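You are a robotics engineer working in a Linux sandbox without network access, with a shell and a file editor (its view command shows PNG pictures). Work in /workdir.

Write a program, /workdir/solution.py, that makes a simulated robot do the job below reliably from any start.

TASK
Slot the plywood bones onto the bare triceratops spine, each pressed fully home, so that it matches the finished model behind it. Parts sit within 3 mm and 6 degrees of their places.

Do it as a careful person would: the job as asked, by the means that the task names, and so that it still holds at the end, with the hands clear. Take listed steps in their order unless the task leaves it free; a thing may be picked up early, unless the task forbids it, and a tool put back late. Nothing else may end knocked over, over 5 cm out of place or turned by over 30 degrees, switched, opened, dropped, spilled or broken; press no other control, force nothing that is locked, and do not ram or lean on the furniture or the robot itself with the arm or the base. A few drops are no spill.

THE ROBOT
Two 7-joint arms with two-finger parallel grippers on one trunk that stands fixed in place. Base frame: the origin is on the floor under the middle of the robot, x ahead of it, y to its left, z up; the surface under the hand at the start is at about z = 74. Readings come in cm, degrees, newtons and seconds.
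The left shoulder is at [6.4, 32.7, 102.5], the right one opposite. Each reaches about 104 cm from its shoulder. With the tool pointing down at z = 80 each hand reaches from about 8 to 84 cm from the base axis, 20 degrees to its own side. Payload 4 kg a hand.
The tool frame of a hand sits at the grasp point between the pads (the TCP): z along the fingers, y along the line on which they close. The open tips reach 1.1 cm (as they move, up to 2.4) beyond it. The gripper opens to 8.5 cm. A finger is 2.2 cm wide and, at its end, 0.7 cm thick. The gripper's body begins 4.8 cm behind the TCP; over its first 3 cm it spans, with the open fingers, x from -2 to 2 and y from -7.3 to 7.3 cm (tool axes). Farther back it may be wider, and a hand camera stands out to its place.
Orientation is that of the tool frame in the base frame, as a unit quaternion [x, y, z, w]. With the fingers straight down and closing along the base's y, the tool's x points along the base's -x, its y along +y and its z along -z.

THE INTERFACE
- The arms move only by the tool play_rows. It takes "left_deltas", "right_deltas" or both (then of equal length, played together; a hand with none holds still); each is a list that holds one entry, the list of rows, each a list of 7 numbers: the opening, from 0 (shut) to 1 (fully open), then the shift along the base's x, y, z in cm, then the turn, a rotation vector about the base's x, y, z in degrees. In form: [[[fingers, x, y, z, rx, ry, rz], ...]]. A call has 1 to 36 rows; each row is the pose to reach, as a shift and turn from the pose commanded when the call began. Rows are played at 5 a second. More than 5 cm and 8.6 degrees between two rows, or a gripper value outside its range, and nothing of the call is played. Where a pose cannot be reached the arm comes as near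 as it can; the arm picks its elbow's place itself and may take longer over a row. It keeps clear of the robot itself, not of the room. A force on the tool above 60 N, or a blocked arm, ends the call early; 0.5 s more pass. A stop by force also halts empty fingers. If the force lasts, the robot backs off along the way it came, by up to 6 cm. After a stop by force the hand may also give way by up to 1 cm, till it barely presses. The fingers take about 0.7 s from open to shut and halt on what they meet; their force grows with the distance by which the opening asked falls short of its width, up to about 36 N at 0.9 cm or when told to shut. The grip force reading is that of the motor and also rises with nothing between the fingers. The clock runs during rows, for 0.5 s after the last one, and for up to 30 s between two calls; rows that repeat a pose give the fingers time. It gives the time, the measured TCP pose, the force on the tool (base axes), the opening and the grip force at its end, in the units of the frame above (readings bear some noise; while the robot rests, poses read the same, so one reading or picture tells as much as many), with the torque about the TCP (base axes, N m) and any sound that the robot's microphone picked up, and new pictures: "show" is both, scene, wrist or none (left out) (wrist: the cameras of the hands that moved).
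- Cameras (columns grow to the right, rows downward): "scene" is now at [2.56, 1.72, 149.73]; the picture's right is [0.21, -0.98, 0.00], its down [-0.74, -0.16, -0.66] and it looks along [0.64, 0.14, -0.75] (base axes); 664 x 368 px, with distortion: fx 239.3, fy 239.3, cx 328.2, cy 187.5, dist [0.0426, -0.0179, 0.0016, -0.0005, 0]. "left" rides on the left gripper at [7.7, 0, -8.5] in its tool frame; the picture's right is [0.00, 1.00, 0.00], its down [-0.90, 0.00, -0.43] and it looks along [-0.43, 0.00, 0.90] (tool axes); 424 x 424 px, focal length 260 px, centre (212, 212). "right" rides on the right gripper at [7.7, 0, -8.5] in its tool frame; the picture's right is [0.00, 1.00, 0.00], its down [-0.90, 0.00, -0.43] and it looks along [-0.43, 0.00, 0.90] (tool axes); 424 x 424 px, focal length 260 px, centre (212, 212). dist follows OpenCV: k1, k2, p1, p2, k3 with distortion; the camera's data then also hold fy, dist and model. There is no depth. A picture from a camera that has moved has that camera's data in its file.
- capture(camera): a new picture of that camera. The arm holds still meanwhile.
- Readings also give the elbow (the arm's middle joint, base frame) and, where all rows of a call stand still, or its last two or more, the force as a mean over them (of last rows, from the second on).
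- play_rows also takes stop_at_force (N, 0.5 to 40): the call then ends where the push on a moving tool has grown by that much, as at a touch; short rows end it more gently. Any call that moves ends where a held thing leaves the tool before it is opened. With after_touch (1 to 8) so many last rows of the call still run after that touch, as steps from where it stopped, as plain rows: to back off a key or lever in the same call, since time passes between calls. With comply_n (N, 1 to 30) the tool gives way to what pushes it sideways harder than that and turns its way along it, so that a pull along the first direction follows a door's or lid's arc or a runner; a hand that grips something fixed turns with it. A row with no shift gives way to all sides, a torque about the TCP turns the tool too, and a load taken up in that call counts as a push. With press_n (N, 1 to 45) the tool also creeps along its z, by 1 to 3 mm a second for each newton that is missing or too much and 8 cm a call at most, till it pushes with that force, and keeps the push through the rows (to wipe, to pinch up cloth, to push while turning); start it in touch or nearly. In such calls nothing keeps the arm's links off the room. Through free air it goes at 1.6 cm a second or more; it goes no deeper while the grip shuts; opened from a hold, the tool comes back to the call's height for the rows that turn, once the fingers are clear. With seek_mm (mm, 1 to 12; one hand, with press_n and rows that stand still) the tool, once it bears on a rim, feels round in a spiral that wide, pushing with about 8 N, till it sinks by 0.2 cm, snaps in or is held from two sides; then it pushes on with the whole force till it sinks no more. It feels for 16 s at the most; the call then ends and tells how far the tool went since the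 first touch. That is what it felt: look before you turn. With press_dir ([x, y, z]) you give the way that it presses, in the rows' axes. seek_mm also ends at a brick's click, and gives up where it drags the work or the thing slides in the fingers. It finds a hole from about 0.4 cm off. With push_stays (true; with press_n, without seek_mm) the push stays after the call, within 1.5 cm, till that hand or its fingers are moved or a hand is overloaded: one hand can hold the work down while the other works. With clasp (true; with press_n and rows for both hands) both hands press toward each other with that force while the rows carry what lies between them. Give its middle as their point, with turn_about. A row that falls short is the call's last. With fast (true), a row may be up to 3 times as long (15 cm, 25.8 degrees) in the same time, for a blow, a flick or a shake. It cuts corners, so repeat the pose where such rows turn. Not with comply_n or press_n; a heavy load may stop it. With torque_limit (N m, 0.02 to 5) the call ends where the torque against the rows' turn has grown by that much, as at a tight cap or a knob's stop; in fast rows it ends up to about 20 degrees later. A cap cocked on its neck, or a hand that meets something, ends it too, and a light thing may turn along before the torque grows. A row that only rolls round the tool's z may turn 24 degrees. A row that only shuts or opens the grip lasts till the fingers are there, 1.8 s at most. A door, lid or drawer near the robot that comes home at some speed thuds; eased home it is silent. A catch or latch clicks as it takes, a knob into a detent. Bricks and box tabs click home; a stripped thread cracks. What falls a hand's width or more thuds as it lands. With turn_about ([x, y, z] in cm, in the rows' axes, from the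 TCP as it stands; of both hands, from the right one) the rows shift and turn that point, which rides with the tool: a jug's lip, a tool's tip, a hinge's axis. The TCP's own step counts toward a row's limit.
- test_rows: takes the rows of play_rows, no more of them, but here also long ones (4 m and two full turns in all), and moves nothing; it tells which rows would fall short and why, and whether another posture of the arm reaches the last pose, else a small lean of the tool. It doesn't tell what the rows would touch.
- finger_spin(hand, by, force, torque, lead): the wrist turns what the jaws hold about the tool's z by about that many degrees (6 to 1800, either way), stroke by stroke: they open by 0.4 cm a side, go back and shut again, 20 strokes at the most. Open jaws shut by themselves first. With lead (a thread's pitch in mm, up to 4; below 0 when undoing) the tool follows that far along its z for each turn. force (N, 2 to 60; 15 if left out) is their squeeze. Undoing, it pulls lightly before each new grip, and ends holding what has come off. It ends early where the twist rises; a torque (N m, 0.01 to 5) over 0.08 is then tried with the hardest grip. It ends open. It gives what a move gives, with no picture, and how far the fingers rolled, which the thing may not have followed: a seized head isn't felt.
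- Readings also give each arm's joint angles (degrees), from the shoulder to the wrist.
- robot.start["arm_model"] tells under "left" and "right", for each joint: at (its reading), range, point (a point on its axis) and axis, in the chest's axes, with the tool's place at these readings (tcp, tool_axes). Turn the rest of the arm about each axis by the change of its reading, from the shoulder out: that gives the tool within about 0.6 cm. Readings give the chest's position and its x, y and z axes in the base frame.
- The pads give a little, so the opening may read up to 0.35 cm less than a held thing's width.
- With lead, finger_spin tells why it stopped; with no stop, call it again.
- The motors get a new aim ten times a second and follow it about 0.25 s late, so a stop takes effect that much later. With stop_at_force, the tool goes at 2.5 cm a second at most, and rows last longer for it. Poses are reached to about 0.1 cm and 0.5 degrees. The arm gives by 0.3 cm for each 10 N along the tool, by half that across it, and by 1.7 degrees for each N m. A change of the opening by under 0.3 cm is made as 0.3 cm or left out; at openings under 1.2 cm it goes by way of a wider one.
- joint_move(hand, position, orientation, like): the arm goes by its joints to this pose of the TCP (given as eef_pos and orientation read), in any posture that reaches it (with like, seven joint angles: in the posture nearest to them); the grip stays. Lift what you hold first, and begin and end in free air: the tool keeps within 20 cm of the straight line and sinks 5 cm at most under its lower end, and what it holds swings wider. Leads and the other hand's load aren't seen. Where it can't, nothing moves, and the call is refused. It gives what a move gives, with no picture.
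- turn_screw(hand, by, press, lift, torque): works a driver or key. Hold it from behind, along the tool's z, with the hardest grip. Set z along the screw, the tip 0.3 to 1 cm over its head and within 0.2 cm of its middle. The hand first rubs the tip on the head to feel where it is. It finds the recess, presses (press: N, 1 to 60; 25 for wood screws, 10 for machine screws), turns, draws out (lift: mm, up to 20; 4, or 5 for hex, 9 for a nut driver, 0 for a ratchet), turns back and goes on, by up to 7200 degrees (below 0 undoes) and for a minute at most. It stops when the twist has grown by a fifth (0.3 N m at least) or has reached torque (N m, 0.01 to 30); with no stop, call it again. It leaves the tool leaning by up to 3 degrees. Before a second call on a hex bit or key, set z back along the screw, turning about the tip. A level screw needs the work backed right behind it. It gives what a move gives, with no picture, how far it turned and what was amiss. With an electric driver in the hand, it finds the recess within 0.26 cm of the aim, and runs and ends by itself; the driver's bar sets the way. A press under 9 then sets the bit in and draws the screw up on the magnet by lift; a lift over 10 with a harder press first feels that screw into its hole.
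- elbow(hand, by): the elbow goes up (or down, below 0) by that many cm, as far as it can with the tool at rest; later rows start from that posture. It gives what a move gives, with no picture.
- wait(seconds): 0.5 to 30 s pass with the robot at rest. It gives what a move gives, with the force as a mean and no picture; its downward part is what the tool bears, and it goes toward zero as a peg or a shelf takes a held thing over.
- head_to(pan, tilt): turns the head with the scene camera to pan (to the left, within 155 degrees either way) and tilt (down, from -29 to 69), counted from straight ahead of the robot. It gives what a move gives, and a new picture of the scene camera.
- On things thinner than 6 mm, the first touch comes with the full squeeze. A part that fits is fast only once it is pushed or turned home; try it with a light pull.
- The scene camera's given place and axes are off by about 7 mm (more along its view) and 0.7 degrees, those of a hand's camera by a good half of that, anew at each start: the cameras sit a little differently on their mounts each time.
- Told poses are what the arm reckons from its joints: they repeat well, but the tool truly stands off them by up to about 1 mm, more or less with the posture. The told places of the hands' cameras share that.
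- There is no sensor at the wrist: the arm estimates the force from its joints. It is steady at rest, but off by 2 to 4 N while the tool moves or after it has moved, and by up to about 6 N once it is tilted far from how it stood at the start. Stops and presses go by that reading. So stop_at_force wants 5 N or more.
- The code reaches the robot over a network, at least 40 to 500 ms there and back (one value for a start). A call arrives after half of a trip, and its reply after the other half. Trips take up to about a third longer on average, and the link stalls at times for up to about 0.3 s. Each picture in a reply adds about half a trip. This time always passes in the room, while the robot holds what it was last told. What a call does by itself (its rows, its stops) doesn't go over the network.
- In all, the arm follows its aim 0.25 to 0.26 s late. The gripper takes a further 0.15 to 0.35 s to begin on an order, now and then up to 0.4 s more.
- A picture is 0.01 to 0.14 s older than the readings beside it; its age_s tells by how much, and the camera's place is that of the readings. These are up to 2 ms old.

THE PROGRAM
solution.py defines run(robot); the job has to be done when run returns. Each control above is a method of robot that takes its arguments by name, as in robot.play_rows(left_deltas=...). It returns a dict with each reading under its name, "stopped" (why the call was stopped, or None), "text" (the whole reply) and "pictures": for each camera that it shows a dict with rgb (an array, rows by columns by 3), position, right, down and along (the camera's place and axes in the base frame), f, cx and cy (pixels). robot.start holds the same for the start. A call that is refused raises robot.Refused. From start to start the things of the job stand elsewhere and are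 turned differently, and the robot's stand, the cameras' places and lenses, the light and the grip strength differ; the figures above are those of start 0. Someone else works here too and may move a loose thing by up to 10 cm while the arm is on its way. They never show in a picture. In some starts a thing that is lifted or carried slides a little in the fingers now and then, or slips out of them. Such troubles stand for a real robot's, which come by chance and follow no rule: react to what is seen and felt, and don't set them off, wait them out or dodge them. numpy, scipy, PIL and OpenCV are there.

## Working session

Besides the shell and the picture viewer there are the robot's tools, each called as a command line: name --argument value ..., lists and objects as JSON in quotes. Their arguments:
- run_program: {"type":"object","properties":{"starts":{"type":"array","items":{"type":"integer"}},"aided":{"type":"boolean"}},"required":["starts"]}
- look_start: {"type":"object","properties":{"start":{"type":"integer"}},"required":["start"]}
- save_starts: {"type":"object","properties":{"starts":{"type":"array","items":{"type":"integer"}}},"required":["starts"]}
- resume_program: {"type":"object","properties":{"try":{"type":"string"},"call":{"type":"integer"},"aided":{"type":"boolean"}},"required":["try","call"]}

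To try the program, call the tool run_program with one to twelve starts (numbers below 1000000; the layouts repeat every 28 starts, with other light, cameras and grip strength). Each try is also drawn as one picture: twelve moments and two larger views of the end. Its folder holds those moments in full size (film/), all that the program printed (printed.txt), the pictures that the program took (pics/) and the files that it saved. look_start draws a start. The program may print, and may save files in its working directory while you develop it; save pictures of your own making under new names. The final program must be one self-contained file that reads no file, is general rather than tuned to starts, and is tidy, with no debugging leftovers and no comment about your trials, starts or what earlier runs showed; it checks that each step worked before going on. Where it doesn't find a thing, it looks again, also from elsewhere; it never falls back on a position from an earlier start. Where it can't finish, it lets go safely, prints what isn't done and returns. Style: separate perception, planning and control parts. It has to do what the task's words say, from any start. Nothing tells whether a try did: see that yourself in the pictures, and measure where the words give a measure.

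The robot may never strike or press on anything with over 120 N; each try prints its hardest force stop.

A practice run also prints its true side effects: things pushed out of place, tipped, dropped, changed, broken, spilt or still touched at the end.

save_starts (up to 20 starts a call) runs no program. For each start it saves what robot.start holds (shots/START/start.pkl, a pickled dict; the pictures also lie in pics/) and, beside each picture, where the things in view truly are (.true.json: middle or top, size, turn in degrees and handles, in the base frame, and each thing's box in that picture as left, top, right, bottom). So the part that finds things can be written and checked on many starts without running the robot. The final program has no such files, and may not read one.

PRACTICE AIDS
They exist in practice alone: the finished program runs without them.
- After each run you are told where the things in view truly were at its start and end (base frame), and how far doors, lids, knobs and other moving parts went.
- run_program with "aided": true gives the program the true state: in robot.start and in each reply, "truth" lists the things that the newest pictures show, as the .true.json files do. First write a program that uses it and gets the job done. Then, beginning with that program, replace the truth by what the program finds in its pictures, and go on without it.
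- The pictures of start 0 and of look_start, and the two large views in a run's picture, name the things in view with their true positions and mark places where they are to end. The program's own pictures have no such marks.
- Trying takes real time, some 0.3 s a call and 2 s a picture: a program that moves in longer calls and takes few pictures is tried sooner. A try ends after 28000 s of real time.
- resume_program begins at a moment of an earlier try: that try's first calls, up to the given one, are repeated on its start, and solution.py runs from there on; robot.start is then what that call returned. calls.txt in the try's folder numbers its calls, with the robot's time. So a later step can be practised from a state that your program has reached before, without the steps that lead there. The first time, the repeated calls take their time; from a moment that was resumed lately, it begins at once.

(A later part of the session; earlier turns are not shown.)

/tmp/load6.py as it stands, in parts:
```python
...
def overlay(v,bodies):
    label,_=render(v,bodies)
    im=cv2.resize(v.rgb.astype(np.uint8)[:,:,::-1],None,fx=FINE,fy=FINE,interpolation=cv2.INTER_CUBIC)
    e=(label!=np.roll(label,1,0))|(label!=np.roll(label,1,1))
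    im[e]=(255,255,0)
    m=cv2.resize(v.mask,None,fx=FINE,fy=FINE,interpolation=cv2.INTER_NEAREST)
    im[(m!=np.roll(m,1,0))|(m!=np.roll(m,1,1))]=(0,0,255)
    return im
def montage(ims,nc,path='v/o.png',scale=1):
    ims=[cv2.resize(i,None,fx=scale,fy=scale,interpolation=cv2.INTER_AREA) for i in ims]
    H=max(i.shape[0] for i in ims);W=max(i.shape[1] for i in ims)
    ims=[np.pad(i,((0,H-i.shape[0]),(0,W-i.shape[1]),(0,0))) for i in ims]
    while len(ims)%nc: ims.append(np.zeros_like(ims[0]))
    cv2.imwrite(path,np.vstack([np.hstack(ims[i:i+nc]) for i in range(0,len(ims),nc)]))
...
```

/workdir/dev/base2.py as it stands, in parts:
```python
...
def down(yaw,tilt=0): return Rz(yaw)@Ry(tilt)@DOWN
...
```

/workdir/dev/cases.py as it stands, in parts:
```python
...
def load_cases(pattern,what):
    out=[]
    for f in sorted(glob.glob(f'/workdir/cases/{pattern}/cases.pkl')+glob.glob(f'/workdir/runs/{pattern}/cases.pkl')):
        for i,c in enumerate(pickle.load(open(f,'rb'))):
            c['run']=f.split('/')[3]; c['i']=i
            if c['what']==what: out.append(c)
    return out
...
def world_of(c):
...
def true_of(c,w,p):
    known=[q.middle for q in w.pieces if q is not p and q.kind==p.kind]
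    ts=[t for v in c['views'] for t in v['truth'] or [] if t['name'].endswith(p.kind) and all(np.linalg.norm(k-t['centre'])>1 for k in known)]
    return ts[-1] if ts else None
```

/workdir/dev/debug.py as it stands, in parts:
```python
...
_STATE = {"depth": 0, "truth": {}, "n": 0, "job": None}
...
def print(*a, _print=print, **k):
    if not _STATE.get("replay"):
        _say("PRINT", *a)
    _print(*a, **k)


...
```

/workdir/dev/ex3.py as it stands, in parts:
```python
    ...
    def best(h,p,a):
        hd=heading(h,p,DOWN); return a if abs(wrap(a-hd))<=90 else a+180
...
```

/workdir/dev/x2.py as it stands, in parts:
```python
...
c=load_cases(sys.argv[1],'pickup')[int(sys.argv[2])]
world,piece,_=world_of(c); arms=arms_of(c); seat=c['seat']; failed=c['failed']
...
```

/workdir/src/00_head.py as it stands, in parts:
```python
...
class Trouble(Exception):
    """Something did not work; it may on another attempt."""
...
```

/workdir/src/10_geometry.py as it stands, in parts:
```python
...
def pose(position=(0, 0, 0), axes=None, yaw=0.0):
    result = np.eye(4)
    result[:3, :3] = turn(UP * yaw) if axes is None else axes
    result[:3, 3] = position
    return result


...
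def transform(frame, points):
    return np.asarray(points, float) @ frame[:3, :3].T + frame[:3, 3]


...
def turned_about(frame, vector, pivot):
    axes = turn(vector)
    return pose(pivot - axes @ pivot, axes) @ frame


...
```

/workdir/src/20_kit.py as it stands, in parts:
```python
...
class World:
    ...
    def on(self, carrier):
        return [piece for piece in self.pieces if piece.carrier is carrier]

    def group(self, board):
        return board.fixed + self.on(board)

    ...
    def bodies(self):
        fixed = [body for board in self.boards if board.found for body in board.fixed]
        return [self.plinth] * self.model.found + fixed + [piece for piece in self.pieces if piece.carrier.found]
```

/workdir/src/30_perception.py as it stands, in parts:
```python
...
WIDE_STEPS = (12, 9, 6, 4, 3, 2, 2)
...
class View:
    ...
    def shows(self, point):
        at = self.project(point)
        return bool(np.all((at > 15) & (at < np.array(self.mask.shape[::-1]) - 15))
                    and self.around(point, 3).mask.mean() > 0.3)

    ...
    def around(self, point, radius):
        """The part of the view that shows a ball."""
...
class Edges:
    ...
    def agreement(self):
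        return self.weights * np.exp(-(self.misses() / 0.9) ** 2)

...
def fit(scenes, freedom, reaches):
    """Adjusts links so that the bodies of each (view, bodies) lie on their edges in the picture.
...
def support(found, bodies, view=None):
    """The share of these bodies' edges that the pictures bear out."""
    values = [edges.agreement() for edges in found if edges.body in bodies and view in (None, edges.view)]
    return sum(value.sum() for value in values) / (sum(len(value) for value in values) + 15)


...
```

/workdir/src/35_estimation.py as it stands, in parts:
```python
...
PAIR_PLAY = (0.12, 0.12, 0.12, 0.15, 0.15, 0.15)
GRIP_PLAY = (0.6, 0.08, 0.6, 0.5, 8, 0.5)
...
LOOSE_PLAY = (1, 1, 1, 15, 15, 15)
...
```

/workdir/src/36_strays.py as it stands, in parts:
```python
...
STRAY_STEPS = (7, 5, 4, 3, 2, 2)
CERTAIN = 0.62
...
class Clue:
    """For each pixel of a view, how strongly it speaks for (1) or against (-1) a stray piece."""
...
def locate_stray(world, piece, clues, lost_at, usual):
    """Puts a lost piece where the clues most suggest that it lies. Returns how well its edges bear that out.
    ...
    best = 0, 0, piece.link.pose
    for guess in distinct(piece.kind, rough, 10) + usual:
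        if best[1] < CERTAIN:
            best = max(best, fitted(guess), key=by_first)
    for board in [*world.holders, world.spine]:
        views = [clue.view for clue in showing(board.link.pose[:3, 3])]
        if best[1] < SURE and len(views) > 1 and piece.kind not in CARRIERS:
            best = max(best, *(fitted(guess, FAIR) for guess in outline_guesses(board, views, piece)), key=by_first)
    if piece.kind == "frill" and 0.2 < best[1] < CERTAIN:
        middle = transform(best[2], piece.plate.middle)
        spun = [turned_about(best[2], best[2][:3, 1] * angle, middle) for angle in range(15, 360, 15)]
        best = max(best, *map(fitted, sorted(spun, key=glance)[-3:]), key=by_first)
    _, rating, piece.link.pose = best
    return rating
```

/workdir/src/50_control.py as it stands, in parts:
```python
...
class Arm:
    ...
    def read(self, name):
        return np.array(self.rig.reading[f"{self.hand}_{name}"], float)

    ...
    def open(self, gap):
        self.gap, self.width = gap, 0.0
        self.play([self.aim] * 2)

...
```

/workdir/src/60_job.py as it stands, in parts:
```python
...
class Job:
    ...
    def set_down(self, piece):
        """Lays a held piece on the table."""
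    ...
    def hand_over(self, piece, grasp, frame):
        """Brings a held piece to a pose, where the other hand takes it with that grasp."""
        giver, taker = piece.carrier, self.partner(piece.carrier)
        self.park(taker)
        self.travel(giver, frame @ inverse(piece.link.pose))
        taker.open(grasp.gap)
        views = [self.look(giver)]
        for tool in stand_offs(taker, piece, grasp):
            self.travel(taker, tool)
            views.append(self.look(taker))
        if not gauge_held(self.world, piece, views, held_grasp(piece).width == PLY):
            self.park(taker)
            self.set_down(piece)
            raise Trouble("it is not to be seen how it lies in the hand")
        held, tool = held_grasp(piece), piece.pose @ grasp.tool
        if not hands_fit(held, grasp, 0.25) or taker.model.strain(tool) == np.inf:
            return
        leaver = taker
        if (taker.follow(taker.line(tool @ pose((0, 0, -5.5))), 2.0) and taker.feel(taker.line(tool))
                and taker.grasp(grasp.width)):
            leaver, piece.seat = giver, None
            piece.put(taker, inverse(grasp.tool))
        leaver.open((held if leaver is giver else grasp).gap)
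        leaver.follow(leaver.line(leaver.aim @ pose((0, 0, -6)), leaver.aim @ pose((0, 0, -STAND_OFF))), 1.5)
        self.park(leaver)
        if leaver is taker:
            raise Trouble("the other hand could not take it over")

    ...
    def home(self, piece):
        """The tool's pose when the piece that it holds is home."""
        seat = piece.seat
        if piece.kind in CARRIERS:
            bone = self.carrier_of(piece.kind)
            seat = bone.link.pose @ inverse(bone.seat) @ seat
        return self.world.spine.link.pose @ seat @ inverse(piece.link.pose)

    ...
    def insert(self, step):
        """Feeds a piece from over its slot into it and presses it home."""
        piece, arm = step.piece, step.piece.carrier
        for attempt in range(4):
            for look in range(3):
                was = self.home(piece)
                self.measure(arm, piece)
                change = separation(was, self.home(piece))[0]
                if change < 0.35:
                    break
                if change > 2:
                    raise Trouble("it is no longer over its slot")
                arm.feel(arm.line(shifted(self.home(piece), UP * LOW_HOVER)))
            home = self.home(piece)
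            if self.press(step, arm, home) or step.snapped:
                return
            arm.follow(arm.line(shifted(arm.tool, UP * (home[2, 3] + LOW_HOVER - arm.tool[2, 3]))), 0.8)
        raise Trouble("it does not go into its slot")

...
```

```bash
cd /workdir; python3 - <<'E'
p='src/36_strays.py'; s=open(p).read()
s=s.replace('''    if piece.kind == "frill" and 0.2 < best[1] < CERTAIN:
        middle =''','''    if piece.kind == "frill" and best[1] > 0.2:  # Its scalloped rim fits fairly well at other angles too.
        middle =''')
open(p,'w').write(s)
p='src/60_job.py'; s=open(p).read()
s=s.replace('''        """Feeds a piece from over its slot into it and presses it home."""''','''        """Feeds a piece from over its slot into it and presses it home. One that will not go in is laid down."""''')
s=s.replace('''        raise Trouble("it does not go into its slot")''','''        self.set_down(piece)
        raise Trouble("it does not go into its slot")''')
open(p,'w').write(s)
E
cat dev/load.py; ls runs/*/cases.pkl; grep -n "does not go into" -B12 runs/010_start13/trace.txt | cut -c1-200 | head -40
cat > dev/z1.py <<'E'
exec(open('/workdir/dev/cases.py').read())
cs=[c for c in load_cases('01*','stray') if c['pieces'][c['index']][0]=='frill']
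def one(c):
    w,p,views=world_of(c); t=true_of(c,w,p)
    clues=[Clue(w,v,p) for v in views]
    r=locate_stray(w,p,clues,c['lost_at'],c['usual'])
    return f"{c['run']} {c['i']} views {len(views)} was {c['rating']:.2f} now {r:.2f} err {np.linalg.norm(p.middle-t['centre']) if t else -1:.2f} tilt {np.degrees(np.arccos(p.pose[2,2])):.0f}/{t and t.get('tilt')}"
if __name__=='__main__':
    print(len(cs))
    with Pool(2) as P:
        for l in P.imap(one,cs): print(l,flush=True)
E
export OMP_NUM_THREADS=1 OPENBLAS_NUM_THREADS=1; timeout 550 python3 dev/z1.py
```

```text
import glob,sys,pickle,time
for f in sorted(glob.glob('/workdir/src/[0-8]*.py')):
    exec(compile(open(f).read(),f,'exec'))
np.set_printoptions(suppress=True,linewidth=200,precision=2)
def overlay(v,bodies):
    label,_=render(v,bodies)
    im=cv2.resize(v.rgb.astype(np.uint8)[:,:,::-1],None,fx=FINE,fy=FINE,interpolation=cv2.INTER_CUBIC)
    e=(label!=np.roll(label,1,0))|(label!=np.roll(label,1,1))
    im[e]=(255,255,0)
    m=cv2.resize(v.mask,None,fx=FINE,fy=FINE,interpolation=cv2.INTER_NEAREST)
    im[(m!=np.roll(m,1,0))|(m!=np.roll(m,1,1))]=(0,0,255)
    return im
def montage(ims,nc,path='v/o.png',scale=1):
    ims=[cv2.resize(i,None,fx=scale,fy=scale,interpolation=cv2.INTER_AREA) for i in ims]
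    H=max(i.shape[0] for i in ims);W=max(i.shape[1] for i in ims)
    ims=[np.pad(i,((0,H-i.shape[0]),(0,W-i.shape[1]),(0,0))) for i in ims]
    while len(ims)%nc: ims.append(np.zeros_like(ims[0]))
    cv2.imwrite(path,np.vstack([np.hstack(ims[i:i+nc]) for i in range(0,len(ims),nc)]))
def eef(L,h): return pose(L[h+'_eef_pos'],Rotation.from_quat(L[h+'_orientation']).as_matrix())
runs/012_start57/cases.pkl
runs/012_start59/cases.pkl
runs/012_start60/cases.pkl
runs/012_start62/cases.pkl
runs/012_start63/cases.pkl
runs/012_start65/cases.pkl
runs/012_start67/cases.pkl
runs/012_start68/cases.pkl
runs/012_start70/cases.pkl
runs/012_start71/cases.pkl
runs/012_start73/cases.pkl
runs/012_start74/cases.pkl
runs/013_start75/cases.pkl
runs/013_start76/cases.pkl
runs/013_start77/cases.pkl
runs/013_start78/cases.pkl
runs/013_start79/cases.pkl
runs/013_start80/cases.pkl
runs/013_start81/cases.pkl
runs/013_start82/cases.pkl
runs/013_start83/cases.pkl
runs/013_start84/cases.pkl
runs/013_start85/cases.pkl
runs/013_start90/cases.pkl
runs/014_start76/cases.pkl
runs/014_start86/cases.pkl
runs/014_start87/cases.pkl
runs/014_start88/cases.pkl
runs/014_start89/cases.pkl
runs/014_start90/cases.pkl
runs/014_start91/cases.pkl
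runs/014_start92/cases.pkl
runs/014_start93/cases.pkl
runs/014_start94/cases.pkl
runs/014_start95/cases.pkl
runs/016_start104/cases.pkl
runs/016_start107/cases.pkl
runs/016_start109/cases.pkl
runs/017_start109/cases.pkl
runs/017_start113/cases.pkl
runs/017_start115/cases.pkl
runs/017_start116/cases.pkl
runs/017_start117/cases.pkl
runs/018_start113/cases.pkl
runs/018_start120/cases.pkl
runs/018_start121/cases.pkl
runs/018_start123/cases.pkl
51
012_start57 10 views 3 was 0.19 now 0.55 err 0.17 tilt 88/90
012_start57 11 views 5 was 0.18 now 0.57 err 0.13 tilt 89/90
012_start57 12 views 8 was 0.20 now 0.54 err 0.11 tilt 89/90
012_start57 13 views 10 was 0.16 now 0.56 err 0.10 tilt 90/90
012_start57 14 views 3 was 0.21 now 0.49 err 0.15 tilt 90/90
012_start57 15 views 5 was 0.15 now 0.54 err 0.11 tilt 89/90
012_start57 16 views 3 was 0.21 now 0.47 err 0.12 tilt 89/90
012_start57 17 views 5 was 0.15 now 0.52 err 0.12 tilt 89/90
012_start65 5 views 3 was 0.71 now 0.71 err 0.11 tilt 0/0
012_start70 4 views 3 was 0.72 now 0.72 err 0.10 tilt 0/0
013_start80 11 views 3 was 0.55 now 0.55 err 0.12 tilt 91/90
013_start81 8 views 3 was 0.63 now 0.63 err 0.20 tilt 90/90
013_start82 14 views 3 was 0.76 now 0.76 err 0.09 tilt 76/76
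013_start84 2 views 3 was 0.60 now 0.60 err 0.14 tilt 1/0
013_start90 12 views 3 was 0.57 now 0.57 err 0.14 tilt 0/0
016_start104 0 views 3 was 0.82 now 0.82 err 0.20 tilt 89/90
016_start107 0 views 3 was 0.57 now 0.57 err 0.07 tilt 90/90
017_start113 6 views 3 was 0.28 now 0.28 err 7.94 tilt 94/0
017_start113 7 views 5 was 0.28 now 0.28 err 7.83 tilt 92/0
017_start113 8 views 7 was 0.24 now 0.24 err 7.70 tilt 89/0
017_start113 9 views 10 was 0.29 now 0.29 err 7.94 tilt 88/0
017_start113 10 views 12 was 0.23 now 0.23 err 7.98 tilt 93/0
017_start113 11 views 15 was 0.28 now 0.27 err 7.84 tilt 90/0
017_start113 12 views 17 was 0.29 now 0.29 err 7.78 tilt 88/0
017_start113 13 views 19 was 0.36 now 0.36 err 7.86 tilt 90/0
017_start113 14 views 22 was 0.18 now 0.18 err 7.68 tilt 95/0
017_start113 15 views 24 was 0.17 now 0.18 err 7.83 tilt 94/0
017_start113 16 views 3 was 0.27 now 0.28 err 7.95 tilt 88/0
017_start113 17 views 5 was 0.32 now 0.32 err 7.87 tilt 88/0
017_start113 18 views 7 was 0.17 now 0.17 err 7.50 tilt 91/0
017_start113 19 views 10 was 0.27 now 0.27 err 8.06 tilt 91/0
017_start113 20 views 12 was 0.22 now 0.22 err 7.92 tilt 91/0
017_start113 21 views 15 was 0.26 now 0.27 err 7.98 tilt 91/0
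017_start113 22 views 17 was 0.19 now 0.19 err 7.80 tilt 94/0
017_start113 23 views 20 was 0.25 now 0.25 err 7.84 tilt 93/0
017_start113 24 views 22 was 0.18 now 0.18 err 7.92 tilt 89/0
017_start113 25 views 3 was 0.28 now 0.28 err 7.93 tilt 93/0
017_start113 26 views 5 was 0.29 now 0.30 err 7.83 tilt 89/0
017_start113 27 views 7 was 0.32 now 0.32 err 7.86 tilt 90/0
017_start113 28 views 10 was 0.25 now 0.25 err 7.98 tilt 92/0
017_start113 29 views 12 was 0.23 now 0.23 err 8.13 tilt 93/0
017_start113 30 views 15 was 0.22 now 0.22 err 7.88 tilt 93/0
017_start113 31 views 17 was 0.22 now 0.22 err 7.88 tilt 93/0
017_start113 32 views 20 was 0.24 now 0.24 err 7.92 tilt 88/0
017_start113 33 views 22 was 0.23 now 0.23 err 7.81 tilt 92/0
018_start113 6 views 3 was 0.64 now 0.64 err 0.07 tilt 1/0
018_start120 2 views 3 was 0.62 now 0.62 err 0.23 tilt 1/0
018_start120 4 views 3 was 0.64 now 0.64 err 0.42 tilt 3/31
018_start120 5 views 5 was 0.50 now 0.50 err 0.36 tilt 31/31
018_start121 2 views 3 was 0.68 now 0.73 err 0.04 tilt 1/0
018_start121 4 views 3 was 0.58 now 0.58 err 0.21 tilt 134/133grep: runs/010_start13/trace.txt: No such file or directory
```

```bash
cd /workdir; sed -n 795,905p runs/018_start120/trace.txt | cut -c1-200 | grep -v "^ *#.* F " ; cat > dev/z2.py <<'E'
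exec(open('/workdir/dev/cases.py').read())
c=[c for c in load_cases(sys.argv[1],'stray') if c['i']==int(sys.argv[2])][0]
w,p,views=world_of(c); t=true_of(c,w,p); print(t)
clues=[Clue(w,v,p) for v in views]
r=locate_stray(w,p,clues,c['lost_at'],c['usual'])
base=p.link.pose.copy(); ims=[]
for ang in (0,30,-30,60,-60):
    p.link.pose=turned_about(base,base[:3,1]*ang,transform(base,p.plate.middle))
    seen=[(v.around(p.middle,8),w.bodies()+[p]) for v in views if v.shows(p.middle)]
    found=fit(seen,{p.link:LOOSE_PLAY,**{v.slack:PAIR_PLAY for v,_ in seen}},STRAY_STEPS)
    print(ang,round(support(found,[p]),3),sum(e.agreement().sum() for e in found if e.body is p),p.middle-t['centre'],np.degrees(np.arccos(p.pose[2,2])))
    if abs(ang)<40: ims+=[overlay(v,b) for v,b in seen][:3]
    for v,_ in seen: v.slack.pose=np.eye(4)
montage(ims,3,scale=.8)
E
export OMP_NUM_THREADS=1 OPENBLAS_NUM_THREADS=1; python3 dev/z2.py 018_start120 4
```

```text
      = False cpu 0.0
    TROUBLE the fingers did not find it in its holder
  TROUBLE the fingers did not find it in its holder
PRINT frill: the fingers did not find it in its holder
> recover 
  > get_clear  left
  > get_clear  right
  > untwist 
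> advance  frill
  > search  frill
    > observe  frill   
      #288 capture {'camera': 'left'}
      > locate  bone holder  
        fit [0.22 0.87] slack [ 0. -0.  0. -0.  0.  0.]
        bone holder [60.41 29.27 74.  ] -100.0 ERR [0.21 0.17] 0.0
    > examine  frill   
      > observe  frill   
        #291 capture {'camera': 'left'}
        > locate  bone holder  
          fit [0.77 0.75] slack [ 0.  0. -0. -0. -0. -0.]
          bone holder [60.4  29.25 74.  ] -100.0 ERR [0.2  0.15] 0.0
      > observe  frill   
        #294 capture {'camera': 'left'}
        > locate  bone holder  
          fit [0.78 0.78] slack [-0.   -0.    0.    0.01 -0.    0.  ]
          bone holder [60.4  29.19 74.01] -99.8 ERR [0.2  0.09] 0.2
      > locate_stray  frill   
        stray 0.62 [55.28 25.53 77.75] normal [ 0.98 -0.17 -0.01] ERR [0.18 0.13 0.05] tilt 1/0
        = 0.6198807568194433 cpu 10.6
      = True cpu 12.7
    = None cpu 13.6
  > pick_up  frill
    > plan_pickup   frill [7.6 0.  9.1] 
      left cost 0.2 face w0.6 wk0.0 at [0.   0.   5.92] fwd [ 0.  0. -1.] dir [-0.01  0.01 -1.  ] in [ 0.03 -0.03  2.5 ] out [0. 0. 0.]
      =  cpu 3.1
    TROUBLE the piece slipped out of the left hand
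  TROUBLE the piece slipped out of the left hand
PRINT frill: the piece slipped out of the left hand
> recover 
  > get_clear  left
  > get_clear  right
  > untwist 
    > straighten  left
> advance  frill
  > search  frill
    > observe  frill   
      #306 capture {'camera': 'left'}
      > locate  bone holder  
        fit [0.88 0.88] slack [ 0.  0. -0.  0.  0. -0.]
        bone holder [60.4  29.29 74.  ] -100.0 ERR [0.2  0.19] 0.0
    > examine  frill   
      > observe  frill   
        #308 capture {'camera': 'left'}
        > locate  spine  
          fit [0.6  0.6  0.21] slack [-0.   -0.    0.01  0.02 -0.01 -0.01]
          spine [55.88 -0.69 74.01] -159.1 ERR [0.18 0.01] -0.1
          = 0.6044457519450086 cpu 3.3
        =  cpu 3.7
      > observe  frill   
        #312 capture {'camera': 'left'}
        > locate  spine  
          fit [0.68 0.68 0.31] slack [-0.   -0.    0.01  0.01  0.    0.  ]
          spine [55.84 -0.64 74.02] -159.0 ERR [0.14 0.06] -0.0
          = 0.6832491017909041 cpu 3.1
        =  cpu 3.5
      > locate_stray  frill   
        stray 0.64 [55.22 25.15 77.91] normal [ 0.98 -0.18 -0.02] ERR [ 0.22  0.35 -0.09] tilt 3/31
        = 0.6384006000150944 cpu 7.3
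      > observe  frill   
        #314 capture {'camera': 'left'}
        > locate  bone holder  
          fit [0.77 0.77] slack [ 0. -0.  0.  0.  0.  0.]
          bone holder [60.38 29.25 74.  ] -100.0 ERR [0.18 0.15] -0.0
      > observe  frill   
        #316 capture {'camera': 'left'}
        > locate  bone holder  
          fit [0.49 0.5  0.5  0.33] slack [ 0. -0.  0.  0.  0.  0.]
          bone holder [59.96 29.29 74.01] -100.0 ERR [-0.24  0.19] 0.0
      > locate_stray  frill   
        stray 0.50 [55.03 25.08 77.77] normal [ 0.98 -0.18 -0.01] ERR [ 0.03  0.28 -0.23] tilt 31/31
        = 0.49744011912293695 cpu 15.3
      = True cpu 32.5
    = None cpu 33.5
  > pick_up  frill
    > plan_pickup   frill [7.6 0.  9.1] 
      right cost 0.3 face w0.6 wk0.0 at [0.   0.   5.92] fwd [ 0.  0. -1.] dir [ 0.09  0.51 -0.86] in [-0.22 -1.27  2.14] out [0. 0. 0.]
{'name': 'orange frill', 'centre': [55.0, 24.8, 78.0], 'size': [0.6, 6.0, 6.1], 'yaw': 170.0, 'tilt': 31, 'foot_top_z': [73.9, 82.2]}
0 0.638 156.9952152064755 [ 0.2   0.31 -0.08] 2.3910413290103207
30 0.642 151.58830596516216 [ 0.22  0.27 -0.05] 32.292933393821805
-30 0.603 151.9260058470211 [ 0.21  0.35 -0.09] 28.55437914601504
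60 0.605 152.95420775530653 [ 0.21  0.26 -0.04] 62.53695034373498
-60 0.604 159.57155509031313 [ 0.25  0.48 -0.15] 58.41306901342113
```

View /workdir/v/o.png

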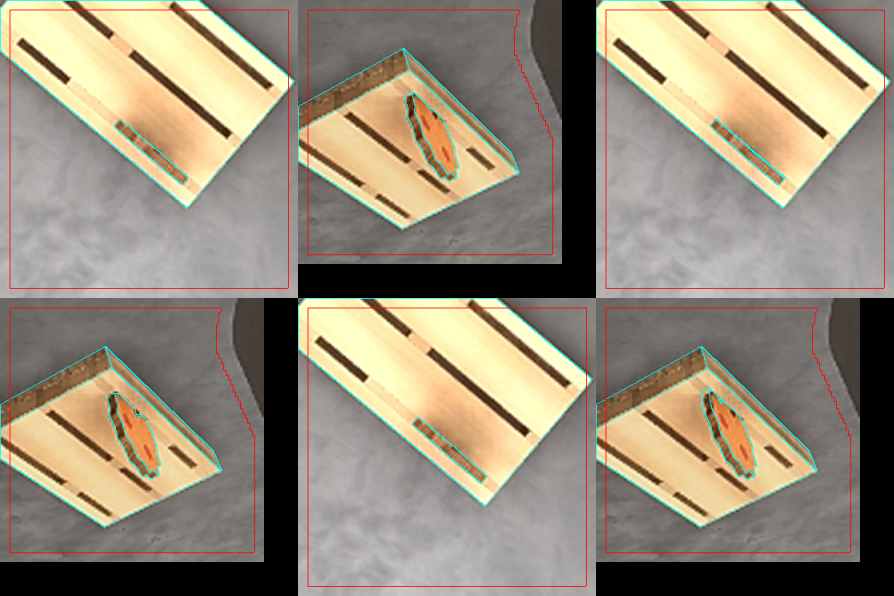

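```bash
cd /workdir; sed -n 825,846p runs/018_start120/trace.txt | cut -c1-220; sed -n 905,994p runs/018_start120/trace.txt | cut -c1-200 | grep -v "is_due\|= False cpu 0.0"; cat src/50_control.py
```

```text
          fit [0.78 0.78] slack [-0.   -0.    0.    0.01 -0.    0.  ]
          bone holder [60.4  29.19 74.01] -99.8 ERR [0.2  0.09] 0.2
      > locate_stray  frill   
        stray 0.62 [55.28 25.53 77.75] normal [ 0.98 -0.17 -0.01] ERR [0.18 0.13 0.05] tilt 1/0
        = 0.6198807568194433 cpu 10.6
      = True cpu 12.7
    = None cpu 13.6
  > pick_up  frill
    > plan_pickup   frill [7.6 0.  9.1] 
      left cost 0.2 face w0.6 wk0.0 at [0.   0.   5.92] fwd [ 0.  0. -1.] dir [-0.01  0.01 -1.  ] in [ 0.03 -0.03  2.5 ] out [0. 0. 0.]
      =  cpu 3.1
    #295 t783 l 6r [55.26 25.41 93.94] F [-3.3 -0.9  0.7] gap 8.53 [-21, 43, -56, 83, 37, 74, 62] 
    #296 t785 l 2r [55.26 25.41 93.93] F [-3.2 -1.   0.8] gap 2.01 [-21, 43, -56, 83, 37, 74, 62] 
    #297 t790 l 19r [55.27 25.4  83.09] F [-2.7  1.5  0.8] gap 2.01 [-19, 51, -51, 91, 44, 61, 56] 
    #298 t792 l 6r [55.25 25.45 80.57] F [-0.1 -1.8  0.4] gap 2.01 [-19, 53, -49, 92, 46, 58, 54] 
    #299 t794 l 2r [55.25 25.45 80.58] F [-0.1 -1.8  0.5] gap 0.59 [-19, 53, -49, 92, 46, 58, 54] 
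    #300 t800 l 27r [55.18 25.44 94.89] F [-1.6  0.1 -0.6] gap 0.0 [-22, 42, -57, 82, 36, 76, 62] STOP stopped in row 22 (left hand): the held thing left the tool; the commanded pose is now the measured one heard: thud
    TROUBLE the piece slipped out of the left hand
  TROUBLE the piece slipped out of the left hand
PRINT frill: the piece slipped out of the left hand
> recover 
  #301 t802 l 2r [55.18 25.43 94.9 ] F [-1.5  0.1 -0.6] gap 2.01 [-22, 42, -57, 82, 36, 76, 62] 
    #318 t876 r 20r [54.48 22.31 93.57] F [ 2.5  0.5 -1.5] gap 8.53 [28, 51, -30, 62, 6, 46, 34] 
    #319 t878 r 2r [54.48 22.29 93.59] F [ 2.3  0.5 -1.7] gap 1.95 [28, 51, -30, 62, 6, 46, 34] 
    #320 t884 r 20r [54.54 22.27 82.39] F [3.4 0.6 0.8] gap 1.95 [28, 59, -28, 68, 7, 32, 36] 
    #321 t886 r 6r [54.72 23.52 80.26] F [ 2.9 -0.7 -2.2] gap 1.95 [29, 62, -28, 66, 8, 32, 36] 
    #322 t888 r 2r [54.73 23.52 80.28] F [ 2.9 -0.8 -1.9] gap 0.59 [29, 62, -28, 66, 8, 32, 36] 
    #323 t896 r 28r [54.79 23.5  97.31] F [ 1.3 -0.9 -2.1] gap 0.59 [30, 50, -29, 55, 6, 52, 33] 
    holds frill right tilt 0 tool in piece [0.   0.   5.92] pad 4.8
  > regrasp  frill
    relay 0.0 None
  > hover  right frill
    #324 t900 r 13r [48.17 -3.69 97.45] F [-0.5  1.  -0.1] gap 0.59 [16, 35, -32, 77, 18, 73, 62] 
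    > watch  right frill
      #325 t904 l 14r [ 58.03   7.93 100.13] F [-2.8 -2.9 -1.9] gap 8.53 [10, 47, 1, 54, -32, 93, -37] 
    #326 capture {'camera': 'right'}
    #327 capture {'camera': 'left'}
    > gauge  frill  
      fit [0.64] slack [-0.1   0.09  0.03 -0.05  0.04 -0.12]
      spine [55.67 -0.58 74.  ] -158.9 ERR [-0.03  0.12] 0.1
      grip [ 0.01 -0.02  0.28  0.04 -0.24  0.  ] mounted [-0.2  0.1 -0.1] [-0.  -0.   0.1]
      piece off seat [ 0.08  0.13  8.67  0.24 -0.03 -0.03]
    #328 t910 r 17r [48.02 -3.65 91.52] F [ 1.7  0.5 -0.6] gap 0.59 [17, 38, -31, 84, 20, 64, 60] 
  > insert  frill
    #329 capture {'camera': 'right'}
    #330 capture {'camera': 'left'}
    > gauge  frill  
      fit [0.61] slack [-0.08  0.1   0.02 -0.05  0.04 -0.09]
      spine [55.68 -0.59 74.03] -158.9 ERR [-0.02  0.11] 0.1
      grip [-0.   -0.02  0.3   0.04 -0.12 -0.01] mounted [-0.1  0.  -0.1] [ 0.1 -0.1  0.1]
      piece off seat [ 0.01  0.01  2.76  0.25  0.06 -0.01]
    > press right [48.1 -3.5 88.7]
      #331 t916 r 16r [48.   -3.62 88.86] F [ 0.6 -0.5  2.9] gap 0.59 [17, 40, -30, 86, 21, 60, 59] 
      #332 t917 r 2r [48.03 -3.6  88.85] F [-2.  -2.5 11. ] gap 0.59 [17, 40, -30, 85, 21, 61, 59] 
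      #333 t918 r 2r [48.01 -3.61 88.84] F [-1.8 -2.5 19.5] gap 0.59 [17, 40, -30, 86, 21, 60, 59] 
      #334 t919 r 2r [48.   -3.65 88.75] F [-1.3 -1.7 26.1] gap 0.59 [17, 40, -30, 86, 21, 60, 59]  heard: snap
      #335 t921 r 7r [48.01 -3.64 88.75] F [ 0.9 -0.2  0.8] gap 0.59 [17, 40, -30, 86, 21, 60, 59] 
      =  cpu 0.0
  > release  frill
    #336 t923 r 2r [48.   -3.64 88.75] F [ 0.7 -0.3  0.4] gap 1.49 [17, 40, -30, 86, 21, 60, 59] 
    > sits_home  right frill 
      > withdraw  right
        #337 t925 r 7r [48.06 -3.6  93.96] F [ 1.9 -0.1 -2.3] gap 1.49 [17, 36, -31, 81, 19, 68, 61] 
      #338 capture {'camera': 'left'}
      > gauge_seated  frill 
        fit [0.64] slack [ 0.02  0.04 -0.03 -0.01 -0.01 -0.02]
        seated [-0.01 -0.   -0.06  0.03 -0.4   0.01]
      =  cpu 1.0
  = None cpu 42.6
#339 t929 l 14r [ 35.24  52.03 104.99] F [-1.5  0.6 -0.5] gap 8.53 [-17, 6, 18, 100, -2, 75, 3] 
#340 t934 r 23r [ 35.32 -52.16 105.03] F [ 1.6 -0.6 -1.1] gap 1.49 [-26, 6, 8, 99, -1, 75, 2] 
PRINT done 10 CPU 195 calls 340 t 934.4
# ======================================================================================
# Control: moving an arm, gripping and pressing
# ======================================================================================

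MOST_ROWS = 36
TOUCH = 8
MOST_PUSH = 50
MOST_TWIST = 45


class Rig:
    """The robot, its latest readings, and whether a snap has been heard since that was last cleared."""

    def __init__(self, robot):
        self.robot, self.reading, self.snapped = robot, dict(robot.start), False

    def call(self, name, **arguments):
        try:
            reply = getattr(self.robot, name)(**arguments)
        except self.robot.Refused as refusal:
            raise Trouble(f"{name} was refused: {refusal}") from refusal
        self.reading.update(reply)
        self.snapped = self.snapped or "snap" in reply["text"]
        return reply


class Arm:
    """One arm. aim is the pose that it was last told, link is where its tool is, and width is that of what it holds."""

    def __init__(self, rig, hand):
        self.rig, self.hand, self.found = rig, hand, True
        self.model = ArmModel(rig.robot.start, hand)
        self.bias, self.gap, self.width = np.zeros(3), FULL_GAP, 0.0
        self.aim = self.tool
        self.link, self.mount = Link(self.aim), Link()
        self.calibrated = False

    def read(self, name):
        return np.array(self.rig.reading[f"{self.hand}_{name}"], float)

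    @property
    def tool(self):
        return pose(self.read("eef_pos") + self.bias, Rotation.from_quat(self.read("orientation")).as_matrix())

    @property
    def shape(self):
        return hand_shape(self.width or self.gap)

    @property
    def holding(self):
        return self.gap == 0 and self.read("finger_gap") > PLY / 2 and self.read("grasp_force") > 10

    @property
    def twisted(self):
        """Whether the first and third joints have wound up against each other."""
        return abs(self.read("joint angles")[2]) > MOST_TWIST

    def check_hold(self):
        if self.width and not self.holding:
            self.aim = self.tool
            raise Trouble(f"the piece slipped out of the {self.hand} hand")
        if self.width:
            self.width = float(self.read("finger_gap"))

    def picture(self):
        """A picture from the hand's camera, whose told place also gives the tool's pose more finely."""
        picture = self.rig.call("capture", camera=self.hand)["pictures"][self.hand]
        self.check_hold()
        self.link.pose = camera_pose(picture) @ inverse(CAMERA)
        self.bias += 0.4 * (self.link.pose[:3, 3] - self.tool[:3, 3])
        step = 0.35 * deviation(self.aim, self.link.pose)
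        self.aim = self.aim @ pose(step[:3], turn(step[3:]))
        return picture

    def play(self, poses, **options):
        """Plays the poses as rows. Tells whether all of them ran."""
        while poses:
            turns = [turn_vector(tool[:3, :3] @ self.aim[:3, :3].T) for tool in poses[:MOST_ROWS]]
            turns = list(itertools.takewhile(lambda vector: np.linalg.norm(vector) < 150, turns))
            rows = [np.r_[self.gap / FULL_GAP, tool[:3, 3] - self.aim[:3, 3], vector].tolist()
                    for tool, vector in zip(poses, turns)]
            reply = self.rig.call("play_rows", **{f"{self.hand}_deltas": [rows]}, **options)
            self.link.pose = self.tool
            self.aim, poses = self.tool if reply["stopped"] else poses[len(rows) - 1], poses[len(rows):]
            self.check_hold()
            if reply["stopped"]:
                return False
        return True

    def follow(self, legs, stride=4.0, **options):
        """Follows paths one after another, pausing at the corners. Tells whether it arrived."""
        poses = []
        for leg in legs:
            poses += thinned(poses[-1] if poses else self.aim, leg, stride) + leg[-1:]
        self.play(poses + poses[-1:], **options)
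        if poses and np.any(np.array(separation(self.tool, poses[-1])) > (0.4, 2.0)):
            self.aim = self.tool
            return False
        return True

    def line(self, *goals):
        """Straight paths through these poses."""
        return [line_path(self.model, start, goal, np.zeros(3)) for start, goal in zip((self.aim, *goals), goals)]

    def feel(self, legs, force=TOUCH):
        """Follows paths slowly, stopping at a touch. Tells whether it arrived."""
        return self.follow(legs, 0.8, stop_at_force=force)

    def open(self, gap):
        self.gap, self.width = gap, 0.0
        self.play([self.aim] * 2)

    def grasp(self, width=PLY):
        """Shuts the fingers. Tells whether they hold something of about that width."""
        self.open(0)
        if self.holding and -0.25 * width - 0.1 < self.read("finger_gap") - width < 0.1 * width + 0.2:
            self.width = float(self.read("finger_gap"))
        return self.width > 0

    def unwind(self):
        """Goes by the joints to the parking pose and posture. Tells whether it could."""
        park = self.model.park
        try:
            self.rig.call("joint_move", hand=self.hand, position=park[:3, 3].tolist(), like=list(PARK_POSTURE),
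                          orientation=Rotation.from_matrix(park[:3, :3]).as_quat().tolist())
        except Trouble:
            return False
        self.aim = self.link.pose = self.tool
        self.check_hold()
        return True

    def raise_elbow(self):
        """Brings the elbow back up if it has swung aside."""
        sunk = self.model.elbow(self.aim)[2] - self.read("elbow")[2]
        if sunk > 6:
            self.rig.call("elbow", hand=self.hand, by=float(sunk - 1))
            self.link.pose = self.tool
            self.check_hold()

    def press(self, home):
        """Goes down to a pose and pushes harder and harder there, giving way sideways, until something snaps.

        Tells whether it got near that pose and came to bear there.
        """
        idle, bore = self.read("contact_force"), False
        self.follow(self.line(shifted(home, UP * (self.aim[2, 3] - home[2, 3])), home), 0.3, stop_at_force=TOUCH)
        if self.tool[2, 3] > home[2, 3] + 0.5:
            return False
        for _ in range(10):
            force = self.read("contact_force") - idle
            bore, step = bore or force[2] > TOUCH, np.r_[np.clip(0.03 * force[:2], -0.2, 0.2), -0.5]
            if (self.rig.snapped or force[2] > MOST_PUSH - 3 or self.tool[2, 3] < home[2, 3] - 0.5
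                    or not self.play([shifted(self.aim, step * share) for share in (0.5, 1)])):
                break
        self.relax()
        return bore

    def relax(self):
        """Takes the push off without moving what is held."""
        self.play(self.line(self.tool)[0])
```

```bash
cd /workdir; cat > dev/z3.py <<'E'
_g0=gauge
def gauge(world,piece,own,other):
    r=_g0(world,piece,own,other)
    if piece.kind=='frill' and r:
        spine,mounted=world.group(world.spine),world.on(world.spine)
        keep=piece.link.pose.copy(); out=[]; sl=other.slack.pose.copy()
        for a in (0,30,-30,60,-60):
            piece.link.pose=keep@turned_about(np.eye(4),np.array((0,a,0.)),piece.plate.middle)
            f=fit([(v.around(piece.middle,8),spine+[piece]) for v in (own,other)],{piece.link:GRIP_PLAY},WIDE_STEPS)
            out.append((a,round(float(support(f,[piece])),2),round(float(sum(e.agreement().sum() for e in f if e.body is piece))),
              [round(float(support([e for e in f if e.view.pose is v.pose or np.allclose(e.view.pose,v.pose)],[piece])),2) for v in (own,other)]))
        piece.link.pose=keep
        _print0('SPIN',_STATE['n'],out,flush=True)
    return r
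import builtins; _print0=builtins.print
E
export OMP_NUM_THREADS=1 OPENBLAS_NUM_THREADS=1
(ADD="dev/d4.py dev/z3.py" timeout 560 python3 dev/replay.py 018_start121 100000 312 | grep "SPIN\|DIVERG\|CRASH" > v/a.txt) &
(for s in 119 123; do ADD="dev/d4.py dev/z3.py" timeout 280 python3 dev/replay.py 018_start$s | grep "SPIN\|DIVERG\|CRASH"; done > v/b.txt) ; wait; cat v/a.txt v/b.txt; sed -n 150,290p src/30_perception.py
```

```text
DIVERGED at 282 play_rows play_rows {'right_deltas'} {'left_deltas'}
SPIN 248 [(0, 0.75, 203, [0.63, 0.75]), (30, 0.35, 97, [0.59, 0.19]), (-30, 0.49, 131, [0.61, 0.38]), (60, 0.34, 91, [0.49, 0.21]), (-60, 0.45, 116, [0.6, 0.31])]
SPIN 251 [(0, 0.71, 161, [0.65, 0.67]), (30, 0.46, 114, [0.62, 0.3]), (-30, 0.55, 127, [0.65, 0.42]), (60, 0.43, 103, [0.62, 0.24]), (-60, 0.47, 105, [0.64, 0.27])]
SPIN 278 [(0, 0.63, 189, [0.66, 0.57]), (30, 0.4, 120, [0.57, 0.28]), (-30, 0.43, 130, [0.6, 0.31]), (60, 0.35, 101, [0.49, 0.23]), (-60, 0.38, 109, [0.57, 0.24])]
SPIN 281 [(0, 0.66, 181, [0.64, 0.62]), (30, 0.41, 113, [0.61, 0.27]), (-30, 0.47, 127, [0.56, 0.38]), (60, 0.37, 98, [0.6, 0.21]), (-60, 0.39, 113, [0.58, 0.27])]
    on_top = np.isin(labels[1::FINE, 1::FINE], tops) & (view.mask > 0)
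    wood = np.median(view.rgb[on_top], 0) if on_top.sum() > 50 else np.array([200.0, 150.0, 90.0])
    for label in np.flatnonzero(np.bincount(labels[::FINE, ::FINE].ravel())):
        area = cv2.compare(labels, int(label), cv2.CMP_EQ)
        x, y, w, h = cv2.boundingRect(area)
        x0, y0 = max(x // FINE - 3, 0), max(y // FINE - 3, 0)
        x1, y1 = min((x + w) // FINE + 4, width), min((y + h) // FINE + 4, height)
        cover = cv2.resize(area[y0 * FINE:y1 * FINE, x0 * FINE:x1 * FINE], (x1 - x0, y1 - y0),
                           interpolation=cv2.INTER_AREA)
        cover = cv2.GaussianBlur(cover.astype(np.float32) / 255, (0, 0), 0.7)[..., None]
        window = np.s_[y0:y1, x0:x1]
        is_board = label and bodies[(label - 1) // FACES].plate.colour == "wood"
        if span > 20 and is_board and label not in tops:
            colour = wood * 0.75
        elif span > 20 and not is_board and label % FACES:
            colour = wood * (0.6, 0.48, 0.45)
        else:
            weight = cover ** 8 * view.mask[window][..., None] + 1e-9
            weighted = view.rgb[window] * weight
            mean = weighted.sum((0, 1)) / weight.sum()
            colour = (cv2.blur(weighted, (span, span)) + 0.02 * mean) / (cv2.blur(weight, (span, span)) + 0.02)[..., None]
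        painted[window] += cover * colour
    return painted


class Edges:
    """Points on the edges of one body, and where one view shows each along its normal."""

    def __init__(self, view, body, points, normals, aims, weights):
        self.view, self.body, self.normals, self.aims, self.weights = view, body, normals, aims, weights
        self.points = transform(inverse(body.pose), points)

    def misses(self):
        return (self.view.project(transform(self.body.pose, self.points)) * self.normals).sum(1) - self.aims

    def agreement(self):
        return self.weights * np.exp(-(self.misses() / 0.9) ** 2)

    def gradients(self, columns):
        """How the misses change with the links that have a place among the columns."""
        points, camera = transform(self.body.pose, self.points), self.view.pose
        seen = transform(inverse(camera), points)
        slope = np.c_[self.normals, -(self.normals * seen[:, :2] / seen[:, 2:]).sum(1)] * self.view.focal / seen[:, 2:]
        slope = slope @ camera[:3, :3].T
        result = np.zeros((len(points), len(columns), 6))
        for sign, chain in ((1, self.body.chain), (-1, self.view.chain)):
            for depth, link in enumerate(chain):
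                if link in columns:
                    frame = composed(chain[:depth + 1])
                    twist = np.radians(np.cross(points - frame[:3, 3], slope))
                    result[:, columns[link]] += sign * np.c_[slope @ frame[:3, :3], twist @ frame[:3, :3]]
        return result.reshape(len(points), -1)


def match(view, bodies, reach):
    """Looks for each drawn edge in the picture, up to that many pixels to either side."""
    labels, nearness = render(view, bodies)
    drawn = paint(view, bodies, labels, 6 * reach + 1)
    coarse, square = labels[1::FINE, 1::FINE], np.ones((3, 3), np.uint8)
    gx, gy = (cv2.Sobel(drawn, cv2.CV_32F, *order) / 8 for order in ((1, 0), (0, 1)))
    xx, xy, yy = (gx * gx).sum(2), (gx * gy).sum(2), (gy * gy).sum(2)
    steepness = np.sqrt(xx + yy)
    ys, xs = np.nonzero((cv2.dilate(coarse, square) != cv2.erode(coarse, square)) & (view.mask > 0) & (steepness > 3))
    if len(xs) < 10:
        return []
    angle = 0.5 * np.arctan2(2 * xy[ys, xs], (xx - yy)[ys, xs])
    pixels, normals = np.c_[xs, ys], np.c_[np.cos(angle), np.sin(angle)]

    def across(image, offsets):
        at = (pixels[:, None] + normals[:, None] * np.asarray(offsets)[:, None]).astype(np.float32)
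        return cv2.remap(image, at[..., 0], at[..., 1], cv2.INTER_LINEAR, borderMode=cv2.BORDER_REPLICATE)

    before, at_edge, after = across(steepness, (-1, 0, 1)).T
    crest = (at_edge >= before) & (at_edge > after)
    if not crest.any():
        return []
    pixels, normals = pixels[crest], normals[crest]
    stride, half = max(0.5, reach / 6), 5
    steps = round(reach / stride)
    soft = [cv2.GaussianBlur(image, (0, 0), stride) if stride > 0.5 else image for image in (drawn, view.rgb)]
    wanted = across(soft[0], np.arange(-half, half + 1) * stride)
    wanted -= wanted.mean(1, keepdims=True)
    seen = across(soft[1], np.arange(-half - steps, half + steps + 1) * stride)
    seen = np.lib.stride_tricks.sliding_window_view(seen, 2 * half + 1, axis=1)
    seen = seen - seen.mean(-1, keepdims=True)
    wanted_power, seen_power = (wanted ** 2).sum((1, 2))[:, None] + 1, (seen ** 2).sum((2, 3)) + 1
    gain = np.clip(np.sqrt(seen_power / wanted_power), 0.6, 1.7)
    scores = 2 * np.einsum("nsck,nkc->ns", seen, wanted) / (seen_power / gain + wanted_power * gain)
    rows, best = np.arange(len(scores)), scores.argmax(1)
    within = (best > 0) & (best < 2 * steps)
    best = best.clip(1, 2 * steps - 1)
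    left, peak, right = (scores[rows, best + i] for i in (-1, 0, 1))
    shifts = stride * (best - steps + np.clip(0.5 * (right - left) / np.maximum(2 * peak - left - right, 1e-6), -0.5, 0.5))
    power = np.minimum(wanted_power[:, 0], seen_power[rows, best])
    weights = within * np.clip((peak - 0.7) / 0.25, 0, 1) * power / (power + 2000)

    around = np.array(list(itertools.product(range(-4, 5, 2), repeat=2)))
    fine = (pixels[:, None] * FINE + 1 + around).clip(0, np.array(labels.shape[::-1]) - 1)
    nearest = fine[rows, nearness[fine[..., 1], fine[..., 0]].argmax(1)]
    owners = (labels[nearest[:, 1], nearest[:, 0]].astype(int) - 1) // FACES
    depths = 1 / np.maximum(nearness[nearest[:, 1], nearest[:, 0]], 1e-3)
    points = transform(view.pose, np.c_[(pixels - view.centre) / view.focal, np.ones(len(rows))] * depths[:, None])
    aims = (pixels * normals).sum(1) + shifts
    return [Edges(view, body, *(values[owners == index] for values in (points, normals, aims, weights)))
            for index, body in enumerate(bodies) if (owners == index).any()]


def fit(scenes, freedom, reaches):
    """Adjusts links so that the bodies of each (view, bodies) lie on their edges in the picture.

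    freedom gives for each link how far it may be off: three shifts and three turns.
    """
    columns = {link: index for index, link in enumerate(freedom)}
    before = [link.pose.copy() for link in freedom]
    firmness = 1 / np.concatenate([np.maximum(spread, 1e-3) for spread in freedom.values()]) ** 2
    found = []
    for reach in reaches:
        found = [edges for view, bodies in scenes for edges in match(view, bodies, reach)]
        for _ in range(4):
            normal = np.diag(firmness)
            pull = np.concatenate([deviation(old, link.pose) for old, link in zip(before, freedom)]) * firmness
            for edges in found:
                misses, gradients = edges.misses(), edges.gradients(columns)
                weights = 0.1 * edges.weights / (1 + (misses / (0.25 * reach)) ** 2) ** 2
                normal += gradients.T @ (gradients * weights[:, None])
                pull += gradients.T @ (weights * misses)
            for link, step in zip(freedom, -np.linalg.solve(normal, pull).reshape(-1, 6)):
                link.pose = link.pose @ pose(step[:3], turn(step[3:]))
    return found


def support(found, bodies, view=None):
    """The share of these bodies' edges that the pictures bear out."""
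    values = [edges.agreement() for edges in found if edges.body in bodies and view in (None, edges.view)]
    return sum(value.sum() for value in values) / (sum(len(value) for value in values) + 15)


def colour_samples(bodies, frame):
    """Points that should show a certain colour, as (point in that frame, colour, weight)."""
    groups = {"wood": [], "surround": [], "ply": []}
    for body in bodies:
```

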